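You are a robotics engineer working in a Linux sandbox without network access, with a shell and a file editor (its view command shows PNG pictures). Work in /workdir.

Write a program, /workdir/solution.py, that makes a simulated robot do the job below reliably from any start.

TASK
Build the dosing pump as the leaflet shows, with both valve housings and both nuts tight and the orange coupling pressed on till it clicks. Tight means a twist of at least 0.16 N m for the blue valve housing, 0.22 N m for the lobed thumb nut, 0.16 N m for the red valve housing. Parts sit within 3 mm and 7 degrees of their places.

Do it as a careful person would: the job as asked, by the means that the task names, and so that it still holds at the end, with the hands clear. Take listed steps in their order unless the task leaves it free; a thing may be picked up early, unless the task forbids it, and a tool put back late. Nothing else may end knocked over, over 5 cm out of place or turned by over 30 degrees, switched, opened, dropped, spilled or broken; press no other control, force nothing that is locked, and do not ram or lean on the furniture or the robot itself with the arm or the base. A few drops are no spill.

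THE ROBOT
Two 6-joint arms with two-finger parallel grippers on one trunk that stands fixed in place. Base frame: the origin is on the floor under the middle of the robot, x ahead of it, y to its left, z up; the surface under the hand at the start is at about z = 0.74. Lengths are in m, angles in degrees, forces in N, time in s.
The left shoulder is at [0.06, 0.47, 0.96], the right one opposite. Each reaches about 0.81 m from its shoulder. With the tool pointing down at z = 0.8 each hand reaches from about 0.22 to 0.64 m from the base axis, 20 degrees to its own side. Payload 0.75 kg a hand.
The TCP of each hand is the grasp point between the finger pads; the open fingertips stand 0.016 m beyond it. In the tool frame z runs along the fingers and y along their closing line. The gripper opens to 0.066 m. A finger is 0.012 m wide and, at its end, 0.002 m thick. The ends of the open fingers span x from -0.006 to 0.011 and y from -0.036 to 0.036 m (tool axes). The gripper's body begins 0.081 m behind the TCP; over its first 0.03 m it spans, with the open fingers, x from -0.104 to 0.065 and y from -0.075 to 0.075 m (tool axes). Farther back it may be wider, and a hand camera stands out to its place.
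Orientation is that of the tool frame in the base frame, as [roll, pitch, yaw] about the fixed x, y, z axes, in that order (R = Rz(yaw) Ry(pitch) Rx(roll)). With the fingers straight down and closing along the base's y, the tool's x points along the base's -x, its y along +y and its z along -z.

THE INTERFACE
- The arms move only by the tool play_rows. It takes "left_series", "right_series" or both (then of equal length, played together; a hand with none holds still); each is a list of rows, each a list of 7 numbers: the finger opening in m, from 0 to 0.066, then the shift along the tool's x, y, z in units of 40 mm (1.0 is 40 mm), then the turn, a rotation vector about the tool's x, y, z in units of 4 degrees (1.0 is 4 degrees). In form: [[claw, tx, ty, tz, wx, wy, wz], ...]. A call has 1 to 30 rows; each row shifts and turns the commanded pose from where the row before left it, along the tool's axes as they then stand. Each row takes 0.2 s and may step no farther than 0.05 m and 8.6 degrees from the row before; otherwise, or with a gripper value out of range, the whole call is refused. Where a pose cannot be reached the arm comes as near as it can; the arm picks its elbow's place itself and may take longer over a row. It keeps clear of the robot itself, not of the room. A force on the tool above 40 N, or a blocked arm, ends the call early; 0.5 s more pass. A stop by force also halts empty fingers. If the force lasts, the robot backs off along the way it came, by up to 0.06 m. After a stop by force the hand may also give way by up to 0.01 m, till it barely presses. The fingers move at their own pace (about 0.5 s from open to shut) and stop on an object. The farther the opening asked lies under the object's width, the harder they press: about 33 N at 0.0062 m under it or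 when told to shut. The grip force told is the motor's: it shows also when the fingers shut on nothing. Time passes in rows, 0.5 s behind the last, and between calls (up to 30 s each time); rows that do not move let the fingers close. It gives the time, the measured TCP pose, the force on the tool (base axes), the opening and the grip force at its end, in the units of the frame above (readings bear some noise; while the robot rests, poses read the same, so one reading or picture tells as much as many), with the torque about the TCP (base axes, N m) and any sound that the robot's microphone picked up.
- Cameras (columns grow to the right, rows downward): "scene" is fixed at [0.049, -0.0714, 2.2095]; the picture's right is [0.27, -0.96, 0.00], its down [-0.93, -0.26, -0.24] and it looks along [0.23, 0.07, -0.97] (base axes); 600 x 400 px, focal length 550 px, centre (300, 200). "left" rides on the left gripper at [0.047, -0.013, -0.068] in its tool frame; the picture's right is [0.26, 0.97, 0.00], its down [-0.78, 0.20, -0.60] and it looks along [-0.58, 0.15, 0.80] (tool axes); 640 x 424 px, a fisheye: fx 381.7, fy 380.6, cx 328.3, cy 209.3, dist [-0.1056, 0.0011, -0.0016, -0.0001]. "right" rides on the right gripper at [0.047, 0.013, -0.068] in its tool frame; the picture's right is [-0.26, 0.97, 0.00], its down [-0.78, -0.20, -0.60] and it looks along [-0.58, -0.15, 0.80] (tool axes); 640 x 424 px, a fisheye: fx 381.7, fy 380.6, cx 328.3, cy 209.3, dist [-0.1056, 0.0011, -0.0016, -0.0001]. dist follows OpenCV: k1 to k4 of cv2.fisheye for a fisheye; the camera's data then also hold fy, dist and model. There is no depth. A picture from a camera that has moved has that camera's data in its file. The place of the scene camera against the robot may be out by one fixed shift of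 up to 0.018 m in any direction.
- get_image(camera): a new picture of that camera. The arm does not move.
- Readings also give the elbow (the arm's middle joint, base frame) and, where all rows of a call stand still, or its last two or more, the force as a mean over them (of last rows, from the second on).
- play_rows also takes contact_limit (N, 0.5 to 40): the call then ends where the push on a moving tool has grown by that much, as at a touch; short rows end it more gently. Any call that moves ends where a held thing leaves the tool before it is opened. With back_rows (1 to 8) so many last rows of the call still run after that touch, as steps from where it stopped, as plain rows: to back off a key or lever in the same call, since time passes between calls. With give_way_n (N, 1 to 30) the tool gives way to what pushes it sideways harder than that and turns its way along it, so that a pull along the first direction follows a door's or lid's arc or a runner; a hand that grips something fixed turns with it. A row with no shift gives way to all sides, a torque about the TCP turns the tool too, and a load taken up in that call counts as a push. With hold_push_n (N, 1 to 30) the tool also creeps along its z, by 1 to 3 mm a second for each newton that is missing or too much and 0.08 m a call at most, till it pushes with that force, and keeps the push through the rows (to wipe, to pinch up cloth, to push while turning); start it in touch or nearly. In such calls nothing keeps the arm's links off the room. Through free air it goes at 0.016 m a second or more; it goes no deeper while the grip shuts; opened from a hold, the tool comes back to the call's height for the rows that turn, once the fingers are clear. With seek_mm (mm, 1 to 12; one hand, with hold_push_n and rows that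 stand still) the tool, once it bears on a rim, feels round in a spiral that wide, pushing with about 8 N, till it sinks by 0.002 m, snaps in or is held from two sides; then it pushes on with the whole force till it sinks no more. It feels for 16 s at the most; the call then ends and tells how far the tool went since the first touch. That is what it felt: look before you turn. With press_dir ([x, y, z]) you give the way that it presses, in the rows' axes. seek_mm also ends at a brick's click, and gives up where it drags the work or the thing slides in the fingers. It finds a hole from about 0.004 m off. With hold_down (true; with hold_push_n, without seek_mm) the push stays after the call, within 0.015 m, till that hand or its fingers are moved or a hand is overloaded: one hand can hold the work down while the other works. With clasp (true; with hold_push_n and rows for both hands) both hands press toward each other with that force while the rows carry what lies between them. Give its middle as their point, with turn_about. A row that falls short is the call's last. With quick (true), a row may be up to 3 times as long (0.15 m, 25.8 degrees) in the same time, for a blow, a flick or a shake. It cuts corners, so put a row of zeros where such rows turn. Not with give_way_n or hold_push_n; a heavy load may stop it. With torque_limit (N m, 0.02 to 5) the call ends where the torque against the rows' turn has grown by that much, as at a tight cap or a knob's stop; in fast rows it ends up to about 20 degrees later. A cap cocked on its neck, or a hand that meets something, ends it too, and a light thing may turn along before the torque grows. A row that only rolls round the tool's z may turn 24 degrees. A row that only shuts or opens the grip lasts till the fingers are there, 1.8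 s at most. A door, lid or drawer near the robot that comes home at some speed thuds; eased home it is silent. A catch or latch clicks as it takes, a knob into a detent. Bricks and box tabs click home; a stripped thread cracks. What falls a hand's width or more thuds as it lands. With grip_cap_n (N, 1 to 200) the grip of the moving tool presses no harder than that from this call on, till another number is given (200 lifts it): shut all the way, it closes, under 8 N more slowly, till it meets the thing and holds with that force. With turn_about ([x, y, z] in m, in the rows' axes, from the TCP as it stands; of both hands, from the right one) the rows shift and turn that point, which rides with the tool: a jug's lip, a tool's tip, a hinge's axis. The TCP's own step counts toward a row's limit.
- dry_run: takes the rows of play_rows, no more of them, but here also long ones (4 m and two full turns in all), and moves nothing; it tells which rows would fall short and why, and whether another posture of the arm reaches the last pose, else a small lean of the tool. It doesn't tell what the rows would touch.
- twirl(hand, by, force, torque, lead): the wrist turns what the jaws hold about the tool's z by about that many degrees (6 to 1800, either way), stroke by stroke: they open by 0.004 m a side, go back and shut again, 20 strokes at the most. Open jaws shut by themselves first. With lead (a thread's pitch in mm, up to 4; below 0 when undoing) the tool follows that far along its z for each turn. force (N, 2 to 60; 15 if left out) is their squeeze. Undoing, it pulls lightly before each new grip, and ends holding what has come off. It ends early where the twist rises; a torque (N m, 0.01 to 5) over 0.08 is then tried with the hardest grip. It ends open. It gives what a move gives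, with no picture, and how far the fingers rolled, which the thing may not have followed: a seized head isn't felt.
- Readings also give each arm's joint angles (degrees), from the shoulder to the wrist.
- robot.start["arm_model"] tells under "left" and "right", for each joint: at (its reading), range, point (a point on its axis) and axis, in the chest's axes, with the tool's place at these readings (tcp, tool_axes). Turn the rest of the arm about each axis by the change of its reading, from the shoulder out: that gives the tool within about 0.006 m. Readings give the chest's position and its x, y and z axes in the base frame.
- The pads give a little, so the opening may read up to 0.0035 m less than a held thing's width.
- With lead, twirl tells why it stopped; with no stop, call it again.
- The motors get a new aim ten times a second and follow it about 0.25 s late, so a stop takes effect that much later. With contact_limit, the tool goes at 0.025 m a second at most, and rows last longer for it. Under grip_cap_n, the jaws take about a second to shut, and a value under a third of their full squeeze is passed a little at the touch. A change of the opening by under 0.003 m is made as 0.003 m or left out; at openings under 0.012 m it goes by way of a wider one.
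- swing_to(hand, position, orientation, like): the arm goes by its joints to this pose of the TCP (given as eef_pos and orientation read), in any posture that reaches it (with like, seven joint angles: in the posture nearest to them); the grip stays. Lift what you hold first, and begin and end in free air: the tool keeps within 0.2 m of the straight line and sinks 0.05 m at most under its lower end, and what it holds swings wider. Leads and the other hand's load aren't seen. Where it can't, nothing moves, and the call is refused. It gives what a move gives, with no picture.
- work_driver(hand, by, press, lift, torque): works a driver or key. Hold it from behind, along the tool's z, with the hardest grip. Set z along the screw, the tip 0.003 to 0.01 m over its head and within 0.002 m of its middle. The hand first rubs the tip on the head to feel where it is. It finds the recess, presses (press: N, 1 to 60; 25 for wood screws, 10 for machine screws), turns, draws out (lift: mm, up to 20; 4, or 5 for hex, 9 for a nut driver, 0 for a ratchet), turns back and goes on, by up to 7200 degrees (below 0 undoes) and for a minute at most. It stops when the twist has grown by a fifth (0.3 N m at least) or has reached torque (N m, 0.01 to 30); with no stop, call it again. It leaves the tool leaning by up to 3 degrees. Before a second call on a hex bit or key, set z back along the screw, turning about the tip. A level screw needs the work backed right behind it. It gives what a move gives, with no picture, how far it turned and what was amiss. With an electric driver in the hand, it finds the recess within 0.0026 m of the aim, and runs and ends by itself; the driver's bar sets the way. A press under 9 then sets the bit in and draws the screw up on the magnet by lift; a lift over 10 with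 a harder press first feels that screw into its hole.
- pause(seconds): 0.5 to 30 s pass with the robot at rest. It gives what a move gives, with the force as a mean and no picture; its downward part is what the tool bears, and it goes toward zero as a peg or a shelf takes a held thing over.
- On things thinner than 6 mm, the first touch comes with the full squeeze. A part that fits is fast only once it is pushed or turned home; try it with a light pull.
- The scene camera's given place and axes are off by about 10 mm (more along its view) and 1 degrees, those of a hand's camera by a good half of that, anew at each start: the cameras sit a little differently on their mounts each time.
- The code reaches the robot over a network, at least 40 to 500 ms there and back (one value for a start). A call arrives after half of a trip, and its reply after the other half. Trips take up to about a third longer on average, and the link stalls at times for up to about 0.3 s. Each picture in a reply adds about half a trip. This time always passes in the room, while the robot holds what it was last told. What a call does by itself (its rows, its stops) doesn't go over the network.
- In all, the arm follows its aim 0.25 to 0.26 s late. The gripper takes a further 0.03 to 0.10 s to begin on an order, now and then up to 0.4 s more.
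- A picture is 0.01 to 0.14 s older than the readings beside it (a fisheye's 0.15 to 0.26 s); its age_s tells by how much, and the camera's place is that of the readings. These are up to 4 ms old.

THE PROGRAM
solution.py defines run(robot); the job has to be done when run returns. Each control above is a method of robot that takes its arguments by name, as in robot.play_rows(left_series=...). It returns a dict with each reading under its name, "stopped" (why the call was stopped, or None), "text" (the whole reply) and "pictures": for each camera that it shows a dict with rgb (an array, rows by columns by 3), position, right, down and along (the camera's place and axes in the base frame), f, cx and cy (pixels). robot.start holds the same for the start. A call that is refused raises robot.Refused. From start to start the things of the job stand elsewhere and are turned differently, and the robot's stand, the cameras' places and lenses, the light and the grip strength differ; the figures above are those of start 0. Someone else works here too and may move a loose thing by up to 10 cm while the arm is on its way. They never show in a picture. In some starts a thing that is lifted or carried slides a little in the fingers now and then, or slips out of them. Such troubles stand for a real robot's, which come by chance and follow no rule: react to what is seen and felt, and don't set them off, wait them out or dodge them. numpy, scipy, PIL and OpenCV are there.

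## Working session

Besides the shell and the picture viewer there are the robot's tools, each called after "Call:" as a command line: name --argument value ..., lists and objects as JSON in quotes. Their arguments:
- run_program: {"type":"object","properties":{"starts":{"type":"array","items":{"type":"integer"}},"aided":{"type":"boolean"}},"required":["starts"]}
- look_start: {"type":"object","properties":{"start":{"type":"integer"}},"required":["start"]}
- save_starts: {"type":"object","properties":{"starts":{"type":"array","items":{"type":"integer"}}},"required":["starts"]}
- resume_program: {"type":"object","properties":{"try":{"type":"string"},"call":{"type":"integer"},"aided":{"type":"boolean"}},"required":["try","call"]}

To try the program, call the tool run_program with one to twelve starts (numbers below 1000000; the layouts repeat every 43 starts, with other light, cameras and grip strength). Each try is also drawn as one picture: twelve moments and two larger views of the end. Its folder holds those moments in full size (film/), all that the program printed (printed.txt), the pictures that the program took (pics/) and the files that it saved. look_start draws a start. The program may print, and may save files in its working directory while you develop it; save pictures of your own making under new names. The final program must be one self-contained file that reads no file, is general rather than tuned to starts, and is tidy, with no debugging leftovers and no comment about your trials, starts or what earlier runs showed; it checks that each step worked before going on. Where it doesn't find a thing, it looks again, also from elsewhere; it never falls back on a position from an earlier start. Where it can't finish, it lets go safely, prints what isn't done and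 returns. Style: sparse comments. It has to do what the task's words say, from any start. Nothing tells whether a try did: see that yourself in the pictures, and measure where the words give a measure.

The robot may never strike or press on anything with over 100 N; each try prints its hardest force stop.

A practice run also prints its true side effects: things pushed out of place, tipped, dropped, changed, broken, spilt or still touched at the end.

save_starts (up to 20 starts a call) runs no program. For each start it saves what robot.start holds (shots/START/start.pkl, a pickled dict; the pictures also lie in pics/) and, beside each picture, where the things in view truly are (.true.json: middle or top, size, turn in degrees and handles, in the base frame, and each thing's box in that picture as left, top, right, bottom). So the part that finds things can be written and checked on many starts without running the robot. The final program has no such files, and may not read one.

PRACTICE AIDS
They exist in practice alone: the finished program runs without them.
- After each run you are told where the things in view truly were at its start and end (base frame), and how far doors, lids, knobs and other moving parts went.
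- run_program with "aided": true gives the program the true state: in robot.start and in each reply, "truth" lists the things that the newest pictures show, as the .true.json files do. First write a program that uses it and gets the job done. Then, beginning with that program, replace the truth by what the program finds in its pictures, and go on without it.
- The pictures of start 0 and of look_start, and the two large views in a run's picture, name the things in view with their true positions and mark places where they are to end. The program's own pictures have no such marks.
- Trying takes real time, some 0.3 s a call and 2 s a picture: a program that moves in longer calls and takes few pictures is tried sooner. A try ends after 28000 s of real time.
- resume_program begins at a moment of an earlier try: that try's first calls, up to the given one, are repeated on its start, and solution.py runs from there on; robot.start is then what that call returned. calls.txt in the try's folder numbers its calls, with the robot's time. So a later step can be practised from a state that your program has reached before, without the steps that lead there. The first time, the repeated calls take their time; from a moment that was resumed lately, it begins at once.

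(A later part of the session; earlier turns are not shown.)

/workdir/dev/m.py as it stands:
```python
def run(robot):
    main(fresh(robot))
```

```bash
cd /workdir; for s in 1 2 3 4 5 6 7 8 9 10 11 12; do echo "== $s: $(head -1 runs/034_start$s/log.txt | cut -c6-) $(grep CHECKPOINT runs/034_start$s/log.txt | tail -1 | cut -c6-)"; grep -h "survey \|TROUBLE\|left the\|slip" runs/034_start$s/log.txt | grep -v CHECK | cut -c1-170; done
```

```text
== 1: START clock 09:20:15 CHECKPOINT blue t 606.5 clock 09:32:30 cpu 31
  40 survey 20 []
  54 TROUBLE the seat sits badly in the fingers
  79 TROUBLE the seat sits badly in the fingers
 107 TROUBLE the seat sits badly in the fingers
 501     >> play_rows {} stopped in row 1 (left hand): the held thing left the tool; the commanded pose is now the measured one
 502 TROUBLE the red housing is not in the fingers
 540 TROUBLE the red housing is no longer there
 665 TROUBLE no red housing is to be seen
== 2: START clock 09:20:31 CHECKPOINT blue t 531.5 clock 09:31:37 cpu 29
  40 survey 20 [('ball', np.float64(0.44))]
  94 TROUBLE the seat is no longer there
 176 TROUBLE the ball sits badly in the fingers
 405 TROUBLE no way to bring the red housing to its place
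 405 TROUBLE no way to bring the red housing to its place
 405 TROUBLE no way to bring the red housing to its place
 405 TROUBLE no way to bring the red housing to its place
 405 TROUBLE no way to bring the red housing to its place
== 3: START clock 09:20:49 CHECKPOINT seat t 326.8 clock 09:26:34 cpu 51
  40 survey 19 [('barrel', np.float64(0.43)), ('ball', np.float64(0.41))]
  78 survey 19 [('piston', np.float64(0.47)), ('ball', np.float64(0.47)), ('seal', np.float64(0.43))]
 116 survey 20 [('ball', np.float64(0.48)), ('piston', np.float64(0.48))]
 174 TROUBLE the ball is no longer there
 177 TROUBLE the ball is no longer there
 196 TROUBLE the ball sits badly in the fingers
 225 TROUBLE the ball sits badly in the fingers
 286 TROUBLE the ball is no longer there
== 4: START clock 09:20:50 CHECKPOINT spacer t 1264.7 clock 09:49:08 cpu 67
  40 survey 19 [('piston', np.float64(0.44))]
  78 survey 20 [('barrel', np.float64(0.45)), ('piston', np.float64(0.43))]
  90 TROUBLE the seat sits badly in the fingers
 224 TROUBLE the ball sits badly in the fingers
 252 TROUBLE the ball sits badly in the fingers
 280 TROUBLE the ball sits badly in the fingers
 830 TROUBLE the base is not where it was
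 861 TROUBLE the base is not where it was
1061 TROUBLE the nut has come off
1124 TROUBLE the nut does not go in
1141 TROUBLE the nut is no longer there
1186 TROUBLE the nut does not go in
1201 TROUBLE the nut is no longer there
== 5: START clock 09:20:15 CHECKPOINT survey t 68.6 clock 09:21:46 cpu 12
  40 survey 20 []
  83 TROUBLE the seat sits badly in the fingers
 107 TROUBLE the seat sits badly in the fingers
 132 TROUBLE the seat sits badly in the fingers
 155 TROUBLE the seat sits badly in the fingers
 181 TROUBLE the seat sits badly in the fingers
== 6: START clock 09:20:30 CHECKPOINT survey t 73.8 clock 09:22:27 cpu 14
  40 survey 20 [('ball', np.float64(0.49))]
  53 TROUBLE the seat sits badly in the fingers
  78 TROUBLE the seat sits badly in the fingers
 103 TROUBLE the seat sits badly in the fingers
 128 TROUBLE the seat sits badly in the fingers
 154 TROUBLE the seat sits badly in the fingers
== 7: START clock 09:20:49 CHECKPOINT survey t 65.3 clock 09:22:32 cpu 14
  40 survey 20 [('piston', np.float64(0.44)), ('ball', np.float64(0.44))]
  82 TROUBLE the seat sits badly in the fingers
  98 TROUBLE the seat is no longer there
 109 TROUBLE the seat is no longer there
 121 TROUBLE the seat is no longer there
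 244 TROUBLE no seat is to be seen
== 8: START clock 09:20:49 CHECKPOINT survey t 63.6 clock 09:22:34 cpu 14
  40 survey 20 [('ball', np.float64(0.49))]
  52 TROUBLE the seat sits badly in the fingers
 132 TROUBLE the seat sits badly in the fingers
 156 TROUBLE the seat sits badly in the fingers
 183 TROUBLE the seat sits badly in the fingers
 207 TROUBLE the seat sits badly in the fingers
== 9: START clock 09:20:30 CHECKPOINT seat t 188.0 clock 09:24:23 cpu 18
  40 survey 20 []
 132 TROUBLE the ball sits badly in the fingers
 149 TROUBLE the ball is no longer there
 154 TROUBLE the ball is no longer there
 341 TROUBLE no ball is to be seen
== 10: START clock 09:20:30 CHECKPOINT ball t 199.2 clock 09:24:42 cpu 20
  40 survey 20 []
 182 TROUBLE no way to bring the cage to its place
 182 TROUBLE no way to bring the cage to its place
 182 TROUBLE no way to bring the cage to its place
 182 TROUBLE no way to bring the cage to its place
 182 TROUBLE no way to bring the cage to its place
== 11: START clock 09:20:15 CHECKPOINT survey t 66.5 clock 09:21:42 cpu 13
  40 survey 20 [('ball', np.float64(0.46))]
  53 TROUBLE the seat sits badly in the fingers
  76 TROUBLE the seat sits badly in the fingers
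  95 TROUBLE the seat is no longer there
 107 TROUBLE the seat sits badly in the fingers
 135 TROUBLE the seat sits badly in the fingers
== 12: START clock 09:20:15 CHECKPOINT sleeve t 1705.0 clock 10:16:10 cpu 61
  40 survey 20 [('barrel', np.float64(0.47))]
 134 TROUBLE the ball sits badly in the fingers
1314 TROUBLE the coupling does not click
1334 TROUBLE the coupling does not click
1356 TROUBLE the coupling does not click
1378 TROUBLE the coupling does not click
1397 TROUBLE the coupling does not click
```

```bash
cd /workdir; wc -l src/*.py dev/wrap.py dev/m.py; cat src/a_geometry.py src/b_shapes.py
```

```text
  104 src/a_geometry.py
  148 src/b_shapes.py
  212 src/c_vision.py
  294 src/d_arm.py
  229 src/e_find.py
  126 src/f_room.py
  167 src/g_plan.py
  567 src/h_job.py
   64 dev/wrap.py
    2 dev/m.py
 1913 total
"""Builds the dosing pump. Lengths are in mm and angles in radians, except in the robot's calls."""
from itertools import product

import cv2
import numpy as np
from scipy import ndimage
from scipy.optimize import linear_sum_assignment
from scipy.spatial.transform import Rotation

TABLE = 740.0
DEG = np.pi / 180
UP = np.array([0.0, 0.0, 1.0])


class Trouble(Exception):
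    """A step that did not work out."""


# ---------------------------------------------------------------- geometry

def frame(p=(0, 0, 0), R=np.eye(3)):
    T = np.eye(4)
    T[:3, :3], T[:3, 3] = R, p
    return T


def inv(T):
    return frame(-T[:3, :3].T @ T[:3, 3], T[:3, :3].T)


def apply(T, P):
    return np.asarray(P) @ T[:3, :3].T + T[:3, 3]


def rot_z(a):
    c, s = np.cos(a), np.sin(a)
    return np.array([[c, -s, 0], [s, c, 0], [0, 0, 1]])


def rot_y(a):
    c, s = np.cos(a), np.sin(a)
    return np.array([[c, 0, s], [0, 1, 0], [-s, 0, c]])


def rot(v):
    return cv2.Rodrigues(np.array(v, float))[0]


def rotvec(R):
    return Rotation.from_matrix(R).as_rotvec()


def nudged(T, x):
    """T shifted by x[:3] and turned by x[3:] about its own origin, both in the outer axes."""
    return frame(T[:3, 3] + x[:3], rot(x[3:]) @ T[:3, :3])


def shifted(T, d):
    return frame(T[:3, 3] + d, T[:3, :3])


def swung(T, centre, angle):
    """T turned about the upright through centre."""
    return frame(centre, rot_z(angle)) @ frame(-centre) @ T


def gap(A, B):
    """The nudge that takes A to B."""
    return np.r_[B[:3, 3] - A[:3, 3], rotvec(B[:3, :3] @ A[:3, :3].T)]


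def length(v):
    return np.linalg.norm(v, axis=-1)


def unit(v):
    return v / (length(v)[..., None] + 1e-12)


def cross(a, b):
    return a[..., [1, 2, 0]] * b[..., [2, 0, 1]] - a[..., [2, 0, 1]] * b[..., [1, 2, 0]]


def wrap(a):
    return (a + np.pi) % (2 * np.pi) - np.pi


def lean(T):
    return np.arccos(np.clip(T[2, 2], -1, 1))


def heading(v):
    return np.arctan2(v[1], v[0])


def pointing(azimuth, tilt):
    """Tool axes: fingers down, tilted toward the azimuth, closing level, the camera behind."""
    return rot_z(azimuth) @ rot_y(np.pi - tilt)


def spread(shift, turn):
    return np.r_[np.ones(3) * shift, np.ones(3) * turn * DEG]


# ---------------------------------------------------------------- shapes

def ring(r, y=0.0, lobes=0.0, n=40):
    a = np.arange(n) * 2 * np.pi / n
    r = r + lobes * np.cos(5 * a)
    return np.c_[r * np.cos(a), y + r * np.sin(a)]


def oblong(x, y):
    return np.array([[x, y], [-x, y], [-x, -y], [x, -y]], float)


def at_height(poly, z):
    return np.c_[poly, np.full(len(poly), float(z))]


class Prism:
    def __init__(self, poly, z0, z1, bevel=0.3):
        self.poly, self.z0, self.z1, self.bevel = poly, z0, z1, bevel
        along = unit(np.roll(poly, -1, 0) - poly)
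        self.normal = np.c_[along[:, 1], -along[:, 0]]
        self.offset = (self.normal * poly).sum(1)
        self.outward = unit(self.normal + np.roll(self.normal, 1, 0))
        self.corners = np.vstack([at_height(poly, z0), at_height(poly, z1)])

    def edges(self, eye):
        front = self.normal @ eye[:2] > self.offset
        out = []
        for z, bevel, whole in ((self.z0 + 0.3, 0.3, eye[2] < self.z0), (self.z1 - self.bevel, self.bevel, eye[2] > self.z1)):
            p = at_height(self.poly - bevel * self.outward, z)
            out.append(np.stack([p, np.roll(p, -1, 0)], 1)[front | whole])
        if self.z1 - self.z0 < 4.5:
            return out[1:]
        limb = self.poly[front != np.roll(front, 1)]
        return out + [np.stack([at_height(limb, self.z0 + 1), at_height(limb, self.z1 - 1)], 1)]

    def hides(self, eye, P, margin):
        normal = np.vstack([at_height(self.normal, 0), UP, -UP])
        room = np.r_[self.offset, self.z1, -self.z0] + margin - P @ normal.T
        rate = (eye - P) @ normal.T
        t = room / np.where(abs(rate) < 1e-9, 1e-9, rate)
        return np.where(rate < 0, t, 0).max(1).clip(0) < np.where(rate >= 0, t, 1).min(1).clip(None, 1)


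class Shape:
    """Upright prisms, with the rims of holes and other marks as closed lines."""

    def __init__(self, prisms, marks=(), ball=0.0):
        self.prisms, self.marks, self.ball = prisms, list(marks), ball
        self.corners = np.vstack([p.corners for p in prisms])
        self.height = self.corners[:, 2].max()
        self.radius = length(self.corners[:, :2]).max()
        self.area = cv2.contourArea(cv2.convexHull(np.float32(self.corners @ rot_y(0.5)[:2].T)))

    def edges(self, eye):
        if self.ball:
            d = eye - self.ball * UP
            rim = at_height(ring(self.ball), 0) @ (rot_z(heading(d)) @ rot_y(np.arccos(unit(d)[2]))).T
            rim += self.ball * UP
            return np.stack([rim, np.roll(rim, -1, 0)], 1)
        out = [e for p in self.prisms for e in p.edges(eye)]
        return np.vstack(out + [np.stack([m, np.roll(m, -1, 0)], 1) for m in self.marks])

    def hides(self, eye, P, margin):
        return np.any([p.hides(eye, P, margin) for p in self.prisms], 0)

    def outline(self, eye, step):
        """Points and directions along the edges that show from the eye."""
        P, along = sample(self.edges(eye), step)
        if self.ball:
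            return P, along
        seen = ~self.hides(eye, P + 1.5 * unit(eye - P), -0.3)
        return P[seen], along[seen]


def sample(edges, step):
    d = edges[:, 1] - edges[:, 0]
    size = length(d)
    end = np.cumsum(size)
    s = np.arange(step / 2, end[-1], step)
    i = np.searchsorted(end, s)
    return edges[i, 1] - d[i] * ((end[i] - s) / size[i])[:, None], unit(d[i])


def turned(*steps, bore=0.0):
    """A round shape from its steps (radius, bottom, top, bevel)."""
    prisms = [Prism(ring(r), *rest) for r, *rest in steps]
    return Shape(prisms, [at_height(ring(bore), prisms[-1].z1)] if bore else [])


def label(y):
    return np.array([[-30.1, y + s * 18.3, z] for s, z in ((1, 5.3), (1, 24), (-1, 24), (-1, 5.3))])


PORT_Y, ROD_Y, DECK, PORT_TOP, BOSS_TOP, ROD_TOP = 102.4, 48.1, 27.0, 40.3, 42.0, 149.3

SHAPES = {
    'base': Shape([Prism(oblong(30, 128.3), 3.5, DECK), Prism(ring(16.7), DECK, BOSS_TOP, 1)]
                  + [Prism(ring(15.8, s * PORT_Y), DECK, PORT_TOP, 1) for s in (1, -1)]
                  + [Prism(ring(3.8, s * ROD_Y, n=16), DECK, ROD_TOP, 1) for s in (1, -1)],
                  [at_height(ring(5.5), BOSS_TOP), label(104.8), label(-104.8)]),
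    'seat': turned((12.2, 0, 16.2), (8.6, 15.8, 20.4)),
    'ball': Shape([Prism(ring(5), 0, 16), Prism(ring(7.7), 4, 12)], ball=7.9),
    'cage': turned((12.1, 0, 23.3), bore=4.2),
    'blue': turned((20.9, 0, 44.7), (17.6, 47, 50.4)),
    'red': turned((20.9, 0, 44.7), (17.6, 47, 50.4), (5, 50.4, 68)),
    'seal': turned((22.5, 0, 7.5, 0.4), bore=17.2),
    'barrel': turned((21.5, 0, 74.5), bore=17.7),
    'piston': turned((16.7, 0, 19), (5.8, 19, 119.5), (4.2, 119.5, 131)),
    'gland': turned((16.5, 0, 7.7), (21.8, 7.7, 15.7), (11.8, 15.7, 34.2), bore=6.2),
    'yoke': Shape([Prism(oblong(21.2, 64.2), 0, 10)],
                  [at_height(ring(r, y), 10) for r, y in ((12.4, 0), (4.5, ROD_Y), (4.5, -ROD_Y))]),
    'spacer': turned((10.1, 0, 11.3), bore=4.6),
    'nut': Shape([Prism(ring(8.6), 0, 12.5), Prism(ring(15.3, lobes=1.4), 12.5, 24, 0.5)]),
    'sleeve': turned((11, 0, 22.2), bore=6.4),
    'coupling': turned((11, 0, 12), (6.9, 12, 18.2), (11, 18.2, 26.3, 1)),
}

# A finger in tool axes, with y counted outward from its tip, as two convex pieces.
FINGER = [np.array([[x, y, z] for z, xs, ys in piece for x in xs for y in ys], float) for piece in (
    ((16, (-1, 10), (0, 1.5)), (-42, (-26, 21), (3, 21))),
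    ((-42, (-26, 21), (3, 21)), (-50, (-31, 27), (3.5, 23)), (-62, (-33, 27), (4, 25)), (-80, (-26, 20), (5, 25))))]


def on_finger(P, side, opening):
    return (P + [0, opening / 2, 0]) * [1, side, 1]


class Body:
    def __init__(self, kind, pose, shape=None):
        self.kind, self.pose, self.shape = kind, pose, shape or SHAPES[kind]
        self.turned, self.tight, self.tried = 0.0, False, []

    @property
    def middle(self):
        return apply(self.pose, self.shape.height / 2 * UP)


def joined(base, parts):
    """One shape for the base and the parts that stand on it."""
    prisms, marks = list(base.shape.prisms), list(base.shape.marks)
    for part in parts:
        p = apply(inv(base.pose), part.pose[:3, 3])
        prisms += [Prism(q.poly + p[:2], q.z0 + p[2], q.z1 + p[2], q.bevel) for q in part.shape.prisms]
        marks += [mark + p for mark in part.shape.marks]
    return Shape(prisms, marks)
```

```bash
cd /workdir; cat src/c_vision.py
```

```text
# ---------------------------------------------------------------- pictures

def against_mat(rgb):
    """Log redness, blueness and brightness, each relative to the green mat near by."""
    log = np.log(cv2.GaussianBlur(rgb.astype(np.float32), (0, 0), 0.8) + 8)
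    full = np.dstack([log[..., 0] - log[..., 1], log[..., 2] - log[..., 1], log[..., 1]])
    small = full[::4, ::4]
    u, v, w = small.transpose(2, 0, 1)
    green = (u < -0.1) & (u > -0.6) & (v < 0.12) & (v > -0.4) & (w > 3.9) & (u + v < -0.2)
    if green.sum() < 50:
        return full - np.float32([-0.3, -0.07, 5.1])
    usual = np.median(small[green], 0)
    mat = cv2.erode(np.float32(green & (length(small[..., :2] - usual[:2]) < 0.07)), np.ones((3, 3)))[..., None]
    both = np.dstack([small * mat, mat])
    near, far = cv2.GaussianBlur(both, (0, 0), 5), cv2.GaussianBlur(both, (0, 0), 18)
    wide = (far[..., :3] + 1e-3 * usual) / (far[..., 3:] + 1e-3)
    local = (near[..., :3] + 0.02 * wide) / (near[..., 3:] + 0.02)
    return full - cv2.resize(np.float32(local), rgb.shape[1::-1])


def colours(rgb):
    u, v, w = against_mat(rgb).transpose(2, 0, 1)
    warm, dark = (u > 0.15) & (v < -0.2), (w < -0.85) & (abs(u - 0.2) < 0.3) & (abs(v - 0.15) < 0.3)
    return {'mat': (np.hypot(u, v) < 0.075) & (w > -0.85),
            'red': (u > 0.7) & (v > -0.3),
            'orange': warm & (u > 0.65) & (v < -0.3),
            'yellow': warm & (u <= 0.65),
            'blue': (v > 0.36) & (u < 0.08),
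            'teal': (u < -0.2) & (abs(v) < 0.2),
            'dark': dark,
            'pale': (u > 0.065) & (u < 0.5) & (v > -0.15) & (v < 0.33) & ~dark}


class View:
    """A hand camera's picture with the readings that go with it."""

    def __init__(self, arm, picture):
        self.arm, self.joints, self.opening = arm, arm.joints, arm.opening
        self.read = camera_frame(picture) @ inv(arm.mount)
        self.f = np.array([picture['f'], picture['fy']])
        self.centre = np.array([picture['cx'], picture['cy']])
        self.dist = np.r_[np.asarray(picture['dist'])[::-1], 1]
        self.rgb = picture['rgb']
        self.size = np.array(self.rgb.shape[1::-1])
        soft = cv2.GaussianBlur(self.rgb.astype(np.float32), (0, 0), 0.6)
        self.image = soft @ np.float32([[1 / 3, 1.8, 0], [1 / 3, -1.8, -1.8], [1 / 3, 0, 1.8]])
        self.colour = colours(self.rgb)
        self.settle()

    def locate(self):
        self.tool = self.arm.true_pose(self.read, self.joints)
        self.pose = self.tool @ self.arm.camera()
        self.eye = self.pose[:3, 3]

    def settle(self):
        """Takes over the arm's present calibration."""
        self.locate()
        hidden = np.zeros(self.rgb.shape[:2], np.uint8)
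        for side in (1, -1):
            for piece in FINGER:
                self.paint(hidden, apply(self.tool, on_finger(piece, side, self.opening)), bent=True)
        grow = 7 if self.arm.calibrated else 41
        self.hidden = cv2.dilate(hidden, np.ones((grow, grow), np.uint8)) > 0
        self.hidden |= ~self.within(np.mgrid[:self.size[0], :self.size[1]].T, 2)

    def cover(self, bodies):
        for body in bodies:
            for prism in body.shape.prisms:
                P = apply(body.pose, prism.corners)
                if self.within(self.project(P)).any():
                    self.paint(self.hidden.view(np.uint8), P, bent=len(P) == 8)

    def project(self, P):
        Q = (P - self.eye) @ self.pose[:3, :3]
        r = length(Q[..., :2]) + 1e-9
        angle = np.minimum(np.arctan2(r, Q[..., 2]), 1.45)
        return Q[..., :2] * (angle * np.polyval(self.dist, angle ** 2) / r)[..., None] * self.f + self.centre

    def ground(self, uv, z):
        m = (np.asarray(uv, float) - self.centre) / self.f
        angle = bent = length(m) + 1e-9
        for _ in range(8):
            angle = bent / np.polyval(self.dist, angle ** 2)
        ray = np.concatenate([m * (np.sin(angle) / bent)[..., None], np.cos(angle)[..., None]], -1)
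        ray = ray @ self.pose[:3, :3].T
        return self.eye + ray * ((z - self.eye[2]) / np.minimum(ray[..., 2], -0.05))[..., None]

    def paint(self, mask, P, origin=(0, 0), bent=False):
        if bent:
            P = (P[:, None, None] + (P[:, None] - P[:, None, None]) * np.linspace(0, 0.5, 3)[:, None]).reshape(-1, 3)
        cv2.fillConvexPoly(mask, cv2.convexHull(np.int32((self.project(P) - origin) * 8)), 1, shift=3)

    def pick(self, mask, uv):
        i = np.clip(np.round(uv).astype(int), 0, self.size - 1)
        return mask[i[..., 1], i[..., 0]]

    def within(self, uv, border=5):
        return ((uv > border) & (uv < self.size - border)).all(-1) & (length((uv - self.centre) / self.f) < 0.88)

    def scale(self, p):
        """Millimetres per pixel at a point."""
        return length(p - self.eye) / self.f[0]

    def shows(self, P, others=()):
        uv = self.project(P)
        seen = self.within(uv) & ~self.pick(self.hidden, uv)
        for body in others:
            to = body.middle - self.eye
            near = length(cross(unit(P - self.eye), to)) < np.hypot(body.shape.radius, body.shape.height / 2) + 2
            near &= seen
            if near.any():
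                back = inv(body.pose)
                eye, Q = apply(back, self.eye), apply(back, P[near])
                seen[near] = ~body.shape.hides(eye, Q + 2.5 * unit(eye - Q), 0.7)
        return seen

    def seek_edges(self, P, along, reach):
        """For each point, the normal of its line in the picture, the nearest edge on it and its strength."""
        uv = self.project(P)
        tangent = unit(self.project(P + 0.1 * along) - uv)
        normal = tangent[:, ::-1] * [1, -1]
        t = np.arange(-reach - 1.5, reach + 1.51, 0.5)
        profile = 0
        for aside in (-0.8, 0, 0.8):
            p = np.float32((uv + aside * tangent)[:, None] + t[:, None] * normal[:, None])
            profile = profile + cv2.remap(self.image, p[..., 0], p[..., 1], cv2.INTER_LINEAR) / 3
        slope, t = length(profile[:, 4:] - profile[:, :-4]), t[3:-3]
        peak = (slope[:, 1:-1] >= slope[:, :-2]) & (slope[:, 1:-1] > slope[:, 2:])
        worth = np.sqrt(slope[:, 1:-1]) * peak * np.exp(-0.7 * (t / reach) ** 2)
        i, j = np.arange(len(P)), worth.argmax(1)
        a, b, c = slope[i, j], slope[i, j + 1], slope[i, j + 2]
        off = t[j] + np.clip(0.25 * (a - c) / np.minimum(a - 2 * b + c, -1e-6), -0.5, 0.5)
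        return normal, uv + off[:, None] * normal, b * peak[i, j]


def camera_frame(picture):
    u, _, v = np.linalg.svd(np.array([picture['right'], picture['down'], picture['along']]).T)
    return frame(np.array(picture['position']) * 1000, u @ v)


class Sight:
    """The edges of one thing as found in one picture."""

    def __init__(self, view, pose, P, along, reach):
        self.view, self.expected = view, len(P)
        self.P, self.along, self.normal, self.found = P, along, P[:, :2], P[:, :2]
        if len(P):
            normal, found, strength = view.seek_edges(apply(pose, P), along @ pose[:3, :3].T, reach)
            good = strength > 7
            self.P, self.along, self.normal, self.found = P[good], along[good], normal[good], found[good]
        self.weight = np.ones(len(self.P))

    @classmethod
    def of(cls, view, body, reach, others=()):
        P, along = body.shape.outline(apply(inv(body.pose), view.eye), 3 * view.scale(body.middle))
        seen = view.shows(apply(body.pose, P), [b for b in others if b is not body])
        return cls(view, body.pose, P[seen], along[seen], reach)

    def miss(self, pose):
        return ((self.view.project(apply(pose, self.P)) - self.found) * self.normal).sum(1)

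    def reweigh(self, pose, width):
        self.weight = 1 / (1 + (self.miss(pose) / width) ** 2) ** 2

    def support(self, pose):
        return (abs(self.miss(pose)) < 1.0).sum() / max(self.expected, 1)

    def equations(self, pose):
        """Normal equations for a nudge of the thing."""
        P = apply(pose, self.P)
        uv = self.view.project(P + 0.05 * np.vstack([np.zeros(3), np.eye(3)])[:, None])
        slope = ((uv[1:] - uv[0]) * self.normal).sum(-1).T / 0.05
        J = np.hstack([slope, cross(P - pose[:3, 3], slope)])
        weighted = J.T * self.weight
        return weighted @ J, -weighted @ ((uv[0] - self.found) * self.normal).sum(1)


class Traced:
    """A thing's outline just as one picture shows it, free of the model's small faults."""

    def __init__(self, view, body, others):
        sight, self.height = Sight.of(view, body, 3, others), body.shape.height
        miss = sight.miss(body.pose)
        across = at_height(sight.normal, 0) @ view.pose[:3, :3].T @ body.pose[:3, :3]
        sight.P = sight.P + across
        P = sight.P - across * (1 + miss / (sight.miss(body.pose) - miss))[:, None]
        self.P, self.along = P[abs(miss) < 2.5], sight.along[abs(miss) < 2.5]

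    def outline(self, eye, step):
        return self.P, self.along


def fit(views, body, doubt, others=(), reaches=(6, 3, 2), hinge=None):
    """Moves the body onto its edges; doubt says how far it may be off along and about the hinge's axes."""
    start, A = body.pose, np.eye(6)
    if hinge is not None:
        A[:3, 3:] = cross(np.eye(3), hinge[:3, 3] - start[:3, 3]).T
        A = np.kron(np.eye(2), hinge[:3, :3].T) @ A
    prior = A.T @ np.diag(1 / doubt ** 2) @ A
    for reach in reaches:
        sights = [Sight.of(view, body, reach, others) for view in views]
        for width in (reach, reach / 2, reach / 2.5):
            H, b = prior.copy(), prior @ gap(body.pose, start)
            for sight in sights:
                sight.reweigh(body.pose, width)
                dH, db = sight.equations(body.pose)
                trust = 1 / (1 + len(sight.P) / 60)
                H, b = H + trust * dH, b + trust * db
            body.pose = nudged(body.pose, np.linalg.solve(H, b))
    return sights
```

```bash
cd /workdir; cat src/d_arm.py
```

```text
# ---------------------------------------------------------------- arms

UPPER_ARM, FOREARM, HAND = np.array([59.55, 0, 300.0]), 300.0, 200.0
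JOINT_LOW = np.array([-170, -95, 20, -150, 12, -168]) * DEG
JOINT_HIGH = np.array([170, 67.5, 165, 150, 122, 168]) * DEG
FRICTION = np.array([0.12, 1.0, 0.4, 0.1, 0.2, 0.15]) * DEG
STIR = np.array([0.05, 0.1, 0.13, 0.2, 0.15, 0.2]) * DEG
# How far the camera's mount, the joints' zeros and the arm's foot may be off.
ARM_DOUBT = np.r_[spread(7, 0.5), np.array([0.6, 0.6, 0.6, 1.5, 1.5, 3]) * DEG, spread(5, 0.5)]
OPEN = 66.0
# The joints' stiffness in N mm per radian, and that of the whole arm against an upward push in N per mm.
JOINT_SPRING, STIFFNESS = np.array([140, 200, 300, 100, 160, 100]) * 1e3, 0.7


class Arm:
    def __init__(self, robot, name):
        self.robot, self.name = robot, name
        self.side = 1 if name == 'left' else -1
        start = robot.start
        self.shoulder = (np.array(start['arm_model'][name]['point'][1]) + start['chest position']) * 1000
        self.error, self.calibrated, self.mount = np.zeros(18), False, None
        self.lag, self.trace = np.zeros(6), []
        self.asked, self.held, self.grasp, self.traced = OPEN, None, None, None
        self.note(start)

    def note(self, reply):
        self.reply = reply
        axes = Rotation.from_euler('xyz', reply[self.name + '_orientation'], degrees=True).as_matrix()
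        self.read = frame(np.array(reply[self.name + '_eef_pos']) * 1000, axes)
        signs = np.array([-self.side, 1, 1, -self.side, 1, -self.side])
        self.joints = np.array(reply[self.name + '_joint angles'])[[0, 1, 3, 4, 5, 6]] * signs * DEG
        fine = self.motor_joints(self.read)
        if fine is not None and abs(fine - self.joints).max() < 0.3 * DEG:
            self.joints = fine
        self.opening = reply[self.name + '_grip_width'] * 1000
        self.force, self.moment = np.array(reply[self.name + '_wrist_force']), np.array(reply[self.name + '_moment'])
        return reply

    @property
    def pose(self):
        return self.true_pose(self.read, self.joints)

    @property
    def azimuth(self):
        return wrap(heading(self.pose[:, 1]) - np.pi / 2)

    @property
    def tilt(self):
        return np.pi - lean(self.pose)

    # Kinematics: motor_ is what the readings say, true_ has the calibration applied.

    def chain(self, q):
        turret = rot_z(q[0])
        forearm = turret @ rot_y(q[1] + q[2])
        rolled = forearm @ rot_z(q[3])
        tool = rolled @ rot_y(q[4]) @ rot_z(q[5])
        elbow = self.shoulder + turret @ rot_y(q[1]) @ UPPER_ARM
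        wrist = elbow + FOREARM * forearm[:, 2]
        points = np.array([self.shoulder, self.shoulder, elbow, wrist, wrist, wrist])
        axes = np.array([UP, turret[:, 1], turret[:, 1], forearm[:, 2], rolled[:, 1], tool[:, 2]])
        return frame(wrist + HAND * tool[:, 2], tool), points, axes

    def motor_pose(self, q):
        return self.chain(q)[0]

    def motor_joints(self, T):
        w = T[:3, 3] - HAND * T[:3, 2] - self.shoulder
        upper, kink = length(UPPER_ARM), np.arctan2(UPPER_ARM[0], UPPER_ARM[2])
        c = (w @ w - upper ** 2 - FOREARM ** 2) / (2 * upper * FOREARM)
        if abs(c) > 1:
            return None
        bend = np.arccos(c)
        lift = np.arctan2(length(w[:2]), w[2]) - np.arctan2(FOREARM * np.sin(bend), upper + FOREARM * c)
        M = (rot_z(heading(w)) @ rot_y(lift + bend)).T @ T[:3, :3]
        return np.array([heading(w), lift - kink, bend + kink, heading(M[:, 2]), lean(M), np.arctan2(M[2, 1], -M[2, 0])])

    def jacobian(self, q, point):
        _, points, axes = self.chain(q)
        return np.hstack([cross(axes, point - points), axes]).T

    def foot(self):
        return nudged(frame(self.shoulder), self.error[12:]) @ frame(-self.shoulder)

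    def camera(self):
        return nudged(self.mount, self.error[:6])

    def true_at(self, q):
        return self.foot() @ self.motor_pose(q + self.error[6:12])

    def true_pose(self, read, q):
        return self.true_at(q) @ inv(self.motor_pose(q)) @ read

    def camera_slopes(self, view):
        """How the camera of this view moves with each of the errors."""
        error, slopes = self.error, []
        for step in np.eye(18) * 1e-4:
            self.error = error + step
            slopes.append(gap(view.pose, self.true_pose(view.read, view.joints) @ self.camera()) / 1e-4)
        self.error = error
        return np.array(slopes).T

    def solve(self, T):
        """The joint readings at which the tool truly is at T, or None."""
        q = self.motor_joints(inv(self.foot()) @ T)
        if q is None:
            return None
        q = q - self.error[6:12]
        return q if (q > JOINT_LOW).all() and (q < JOINT_HIGH).all() else None

    # Motion. A joint moves only once its command leads it by its friction; lag is that lead.

    def band(self, q):
        reach = length((self.motor_pose(q)[:3, 3] - self.shoulder)[:2])
        return FRICTION * np.r_[1, np.clip(0.25 + reach / 620, 0.6, 1.25), 1, 1, 1, 1]

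    def series(self, poses):
        steps = [inv(A) @ B for A, B in zip(poses, poses[1:])]
        return {self.name + '_series': [
            [self.asked / 1000, *(s[:3, 3] / 40).tolist(), *(rotvec(s[:3, :3]) / DEG / 4).tolist()] for s in steps]}

    def rows(self, poses, **options):
        for i in range(0, len(poses) - 1, 30):
            self.note(self.robot.play_rows(**self.series(poses[i:i + 31]), **options))
            if self.reply['stopped'] or 'out of reach' in self.reply['text']:
                return False
        return True

    def allows(self, path):
        """Whether the robot would follow these joint readings without meeting itself."""
        path = np.array([self.joints, *path])
        along = np.r_[0, np.cumsum(abs(np.diff(path, axis=0)).max(1) + 1e-6)]
        poses = [self.motor_pose(np.array([np.interp(s, along, q) for q in path.T])) for s in np.linspace(0, along[-1], 31)]
        try:
            return 'fall short' not in self.robot.dry_run(**self.series(poses))['text']
        except self.robot.Refused:
            return False

    def command(self, aims, speed=40.0, rest=0, **options):
        """Takes the command through these joint angles, speed mm a row at the most."""
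        last = self.joints + self.lag
        poses = [self.motor_pose(last)]
        for aim in aims:
            count = 1
            while True:
                part = [self.motor_pose(q) for q in np.linspace(last, aim, count + 1)]
                steps = np.array([gap(A, B) for A, B in zip(part, part[1:])])
                excess = max(length(steps[:, :3]).max() / speed, length(steps[:, 3:]).max() / (8.4 * DEG))
                if excess <= 1:
                    break
                count = int(count * excess) + 1
            poses += part[1:]
            last = aim
        done = self.rows(poses + poses[-1:] * rest, **options)
        self.lag = (last - self.joints) * done
        return done

    def settle_lag(self, before):
        """A joint that has moved since then is led by just its friction."""
        moved, band = self.joints - before, self.band(self.joints)
        stirred = abs(moved) > STIR * np.where(moved * self.lag < 0, 4, 1)
        self.lag = np.where(stirred, np.sign(moved) * band, np.clip(self.lag, -1.3 * band, 1.3 * band))

    def drive(self, path, free=True, **options):
        """Runs through these joint readings."""
        aims, lag, last = [], self.lag, self.joints
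        for q in path:
            lag = np.where(abs(q - last) > 0.1 * DEG, np.sign(q - last) * self.band(q), lag)
            aims.append(q + lag)
            last = q
        done = self.command(aims, **options)
        if done and free:
            self.lag = lag
        return done

    def step(self, miss, point, sink):
        """One small move: down by sink with the whole arm, and by miss mostly with the wrist."""
        care = np.r_[1, 1, 0.5, np.ones(3) * 0.5 / DEG]
        effort = np.array([0.7, 4, 3, 0.2, 0.2, 0.1]) / DEG / (1 + abs(sink))
        A = self.jacobian(self.joints, point) * care[:, None]
        fall = np.linalg.solve(A.T @ A + np.eye(6) * (0.03 / DEG) ** 2, A[2] * care[2] * -sink)
        move = fall + np.linalg.solve(A.T @ A + np.diag(effort ** 2), A.T @ (miss * care))
        if move[1] * fall[1] < 0:
            move[1] = 0
        way = np.sign(np.r_[move[0], fall[1], move[2:]])
        slack = np.maximum(0.7 * self.band(self.joints) - way * self.lag, 0)
        slack *= np.r_[0.5, 1, 0.7, 0.5, 0.5, 0.5] * np.minimum(abs(move) / (0.1 * DEG) + np.eye(6)[1], 1)
        before = self.joints
        done = self.command([self.joints + self.lag + move + way * slack], speed=12)
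        self.settle_lag(before)
        return done

    def approach(self, goal, point=(0, 0, 0), within=1.2):
        """Comes down onto the goal in shrinking steps, minding most the point given in the tool's axes."""
        lowest, pushed, waited = np.inf, 0.0, 0
        below = (apply(goal, point) - apply(self.pose, point))[2]
        if below > 4:
            self.rise(below + 6)
        for _ in range(30):
            here = self.pose
            miss = np.r_[apply(goal, point) - apply(here, point), gap(here, goal)[3:]]
            aside, above = length(miss[:2]), -miss[2]
            self.trace.append(np.r_[miss[:3], miss[3:] / DEG].round(1))
            astray = aside > within * (1 + waited / 4) or length(miss[3:]) > 2 * DEG
            if above < 0.7 and not astray:
                return True
            if above < lowest - 0.5:
                lowest, pushed = above, 0.0
            if pushed > 7 or aside > 40 or waited > 5:
                break
            sink = min(0.55 * above + 0.5, 30)
            if astray:
                sink = max(min(sink, 0.7 * above - 0.5 * aside), 0.05)
                waited += sink < 1
            pushed += sink
            if not self.step(0.7 * miss * [1, 1, 0, 1, 1, 1], apply(here, point), sink):
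                break
        return False

    def rise(self, height):
        top = shifted(self.pose, height * UP)
        for _ in range(10):
            miss = gap(self.pose, top)
            if miss[2] < 4 or not self.step(0.6 * miss * [1, 1, 0, 1, 1, 1], self.pose[:3, 3], -min(miss[2], 35)):
                return

    def swing(self, centre, angle, **options):
        """Turns the tool about the upright through centre."""
        path = [self.solve(swung(self.pose, centre, a)) for a in np.linspace(0, angle, int(abs(angle) / (8 * DEG)) + 2)[1:]]
        if any(q is None for q in path):
            raise Trouble('a turn is out of reach')
        return self.drive(path, free=self.asked > 0, **options)

    def down(self):
        return (self.pose[:3, :3].T @ -UP).tolist()

    def press(self, force, rows=3, **options):
        """Lets the robot push straight down by feel."""
        before = self.joints
        self.rows([np.eye(4)] * (rows + 1), hold_push_n=force, press_dir=self.down(), **options)
        self.settle_lag(before)
        if 'now the measured one' in self.reply['text']:
            self.lag = np.zeros(6)

    def bear(self, force, point):
        """Pushes hard and straight down with a point of the tool: each joint is led as far as its load asks."""
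        missing = (self.force - force * UP) * [0.6, 0.6, 1]
        lead = self.jacobian(self.joints, apply(self.read, point))[:3].T @ missing / JOINT_SPRING
        return self.command([self.joints + self.lag + lead], speed=12, rest=3)

    def relax(self):
        """Takes the push off, so that the hand does not drop when it lets go."""
        ease = 0.5 * self.band(self.joints) * np.eye(6)[1]
        excess = np.clip((self.force[2] - 3) / STIFFNESS, 0, 30)
        aim, lag = self.motor_joints(shifted(self.motor_pose(self.joints + self.lag), excess * UP)), self.lag
        if aim is not None:
            self.command([aim - ease])
            self.lag = lag - ease

    def grip(self, opening, rows=1, **options):
        self.asked = float(np.clip(opening, 0, OPEN))
        before = self.joints
        self.rows([np.eye(4)] * (rows + 1), **options)
        self.lag = self.lag + before - self.joints

    def hold(self, body, tool):
        """Notes how the thing sits in the tool; the fingers centre what they grip from outside."""
        self.held, self.grasp = body, inv(tool) @ body.pose
        if body.kind != 'seal':
            aside = apply(self.grasp, GRIPS[body.kind][1] * UP)[1]
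            self.grasp[1, 3] += np.clip(aside, -0.5, 0.5) - aside

    def look(self):
        picture = self.robot.get_image(camera=self.name)['pictures'][self.name]
        if self.mount is None:
            self.mount = inv(self.read) @ camera_frame(picture)
        return View(self, picture)

    def home(self):
        return np.array([self.side * 15, -18, 112, 0, 86, 0]) * DEG

    def survey_poses(self, variant=0):
        """Views over this arm's half of the bench, with the wrist turned many ways."""
        dx, dy, turn = ((0, 0, 0), (-45, 40, 35), (25, -45, -30))[variant % 3]
        for x, y, z, azimuth, tilt, roll in (
                (250, 520, 975, 20, -12, 0), (430, 520, 975, -35, 0, 15), (500, 330, 975, 10, 12, -15),
                (450, 170, 975, -25, 15, 12), (390, 60, 965, -60, 5, -10), (270, 90, 975, 5, -12, 0),
                (300, 190, 975, -100, -5, 15), (330, 330, 975, -70, -15, -15), (400, 230, 965, 55, -5, 10)):
            axes = pointing(self.side * (azimuth + turn) * DEG, tilt * DEG) @ rot([self.side * roll * DEG, 0, 0])
            T = frame((x + dx, self.side * (y + dy), z), axes)
            if self.solve(T) is not None:
                yield T
```

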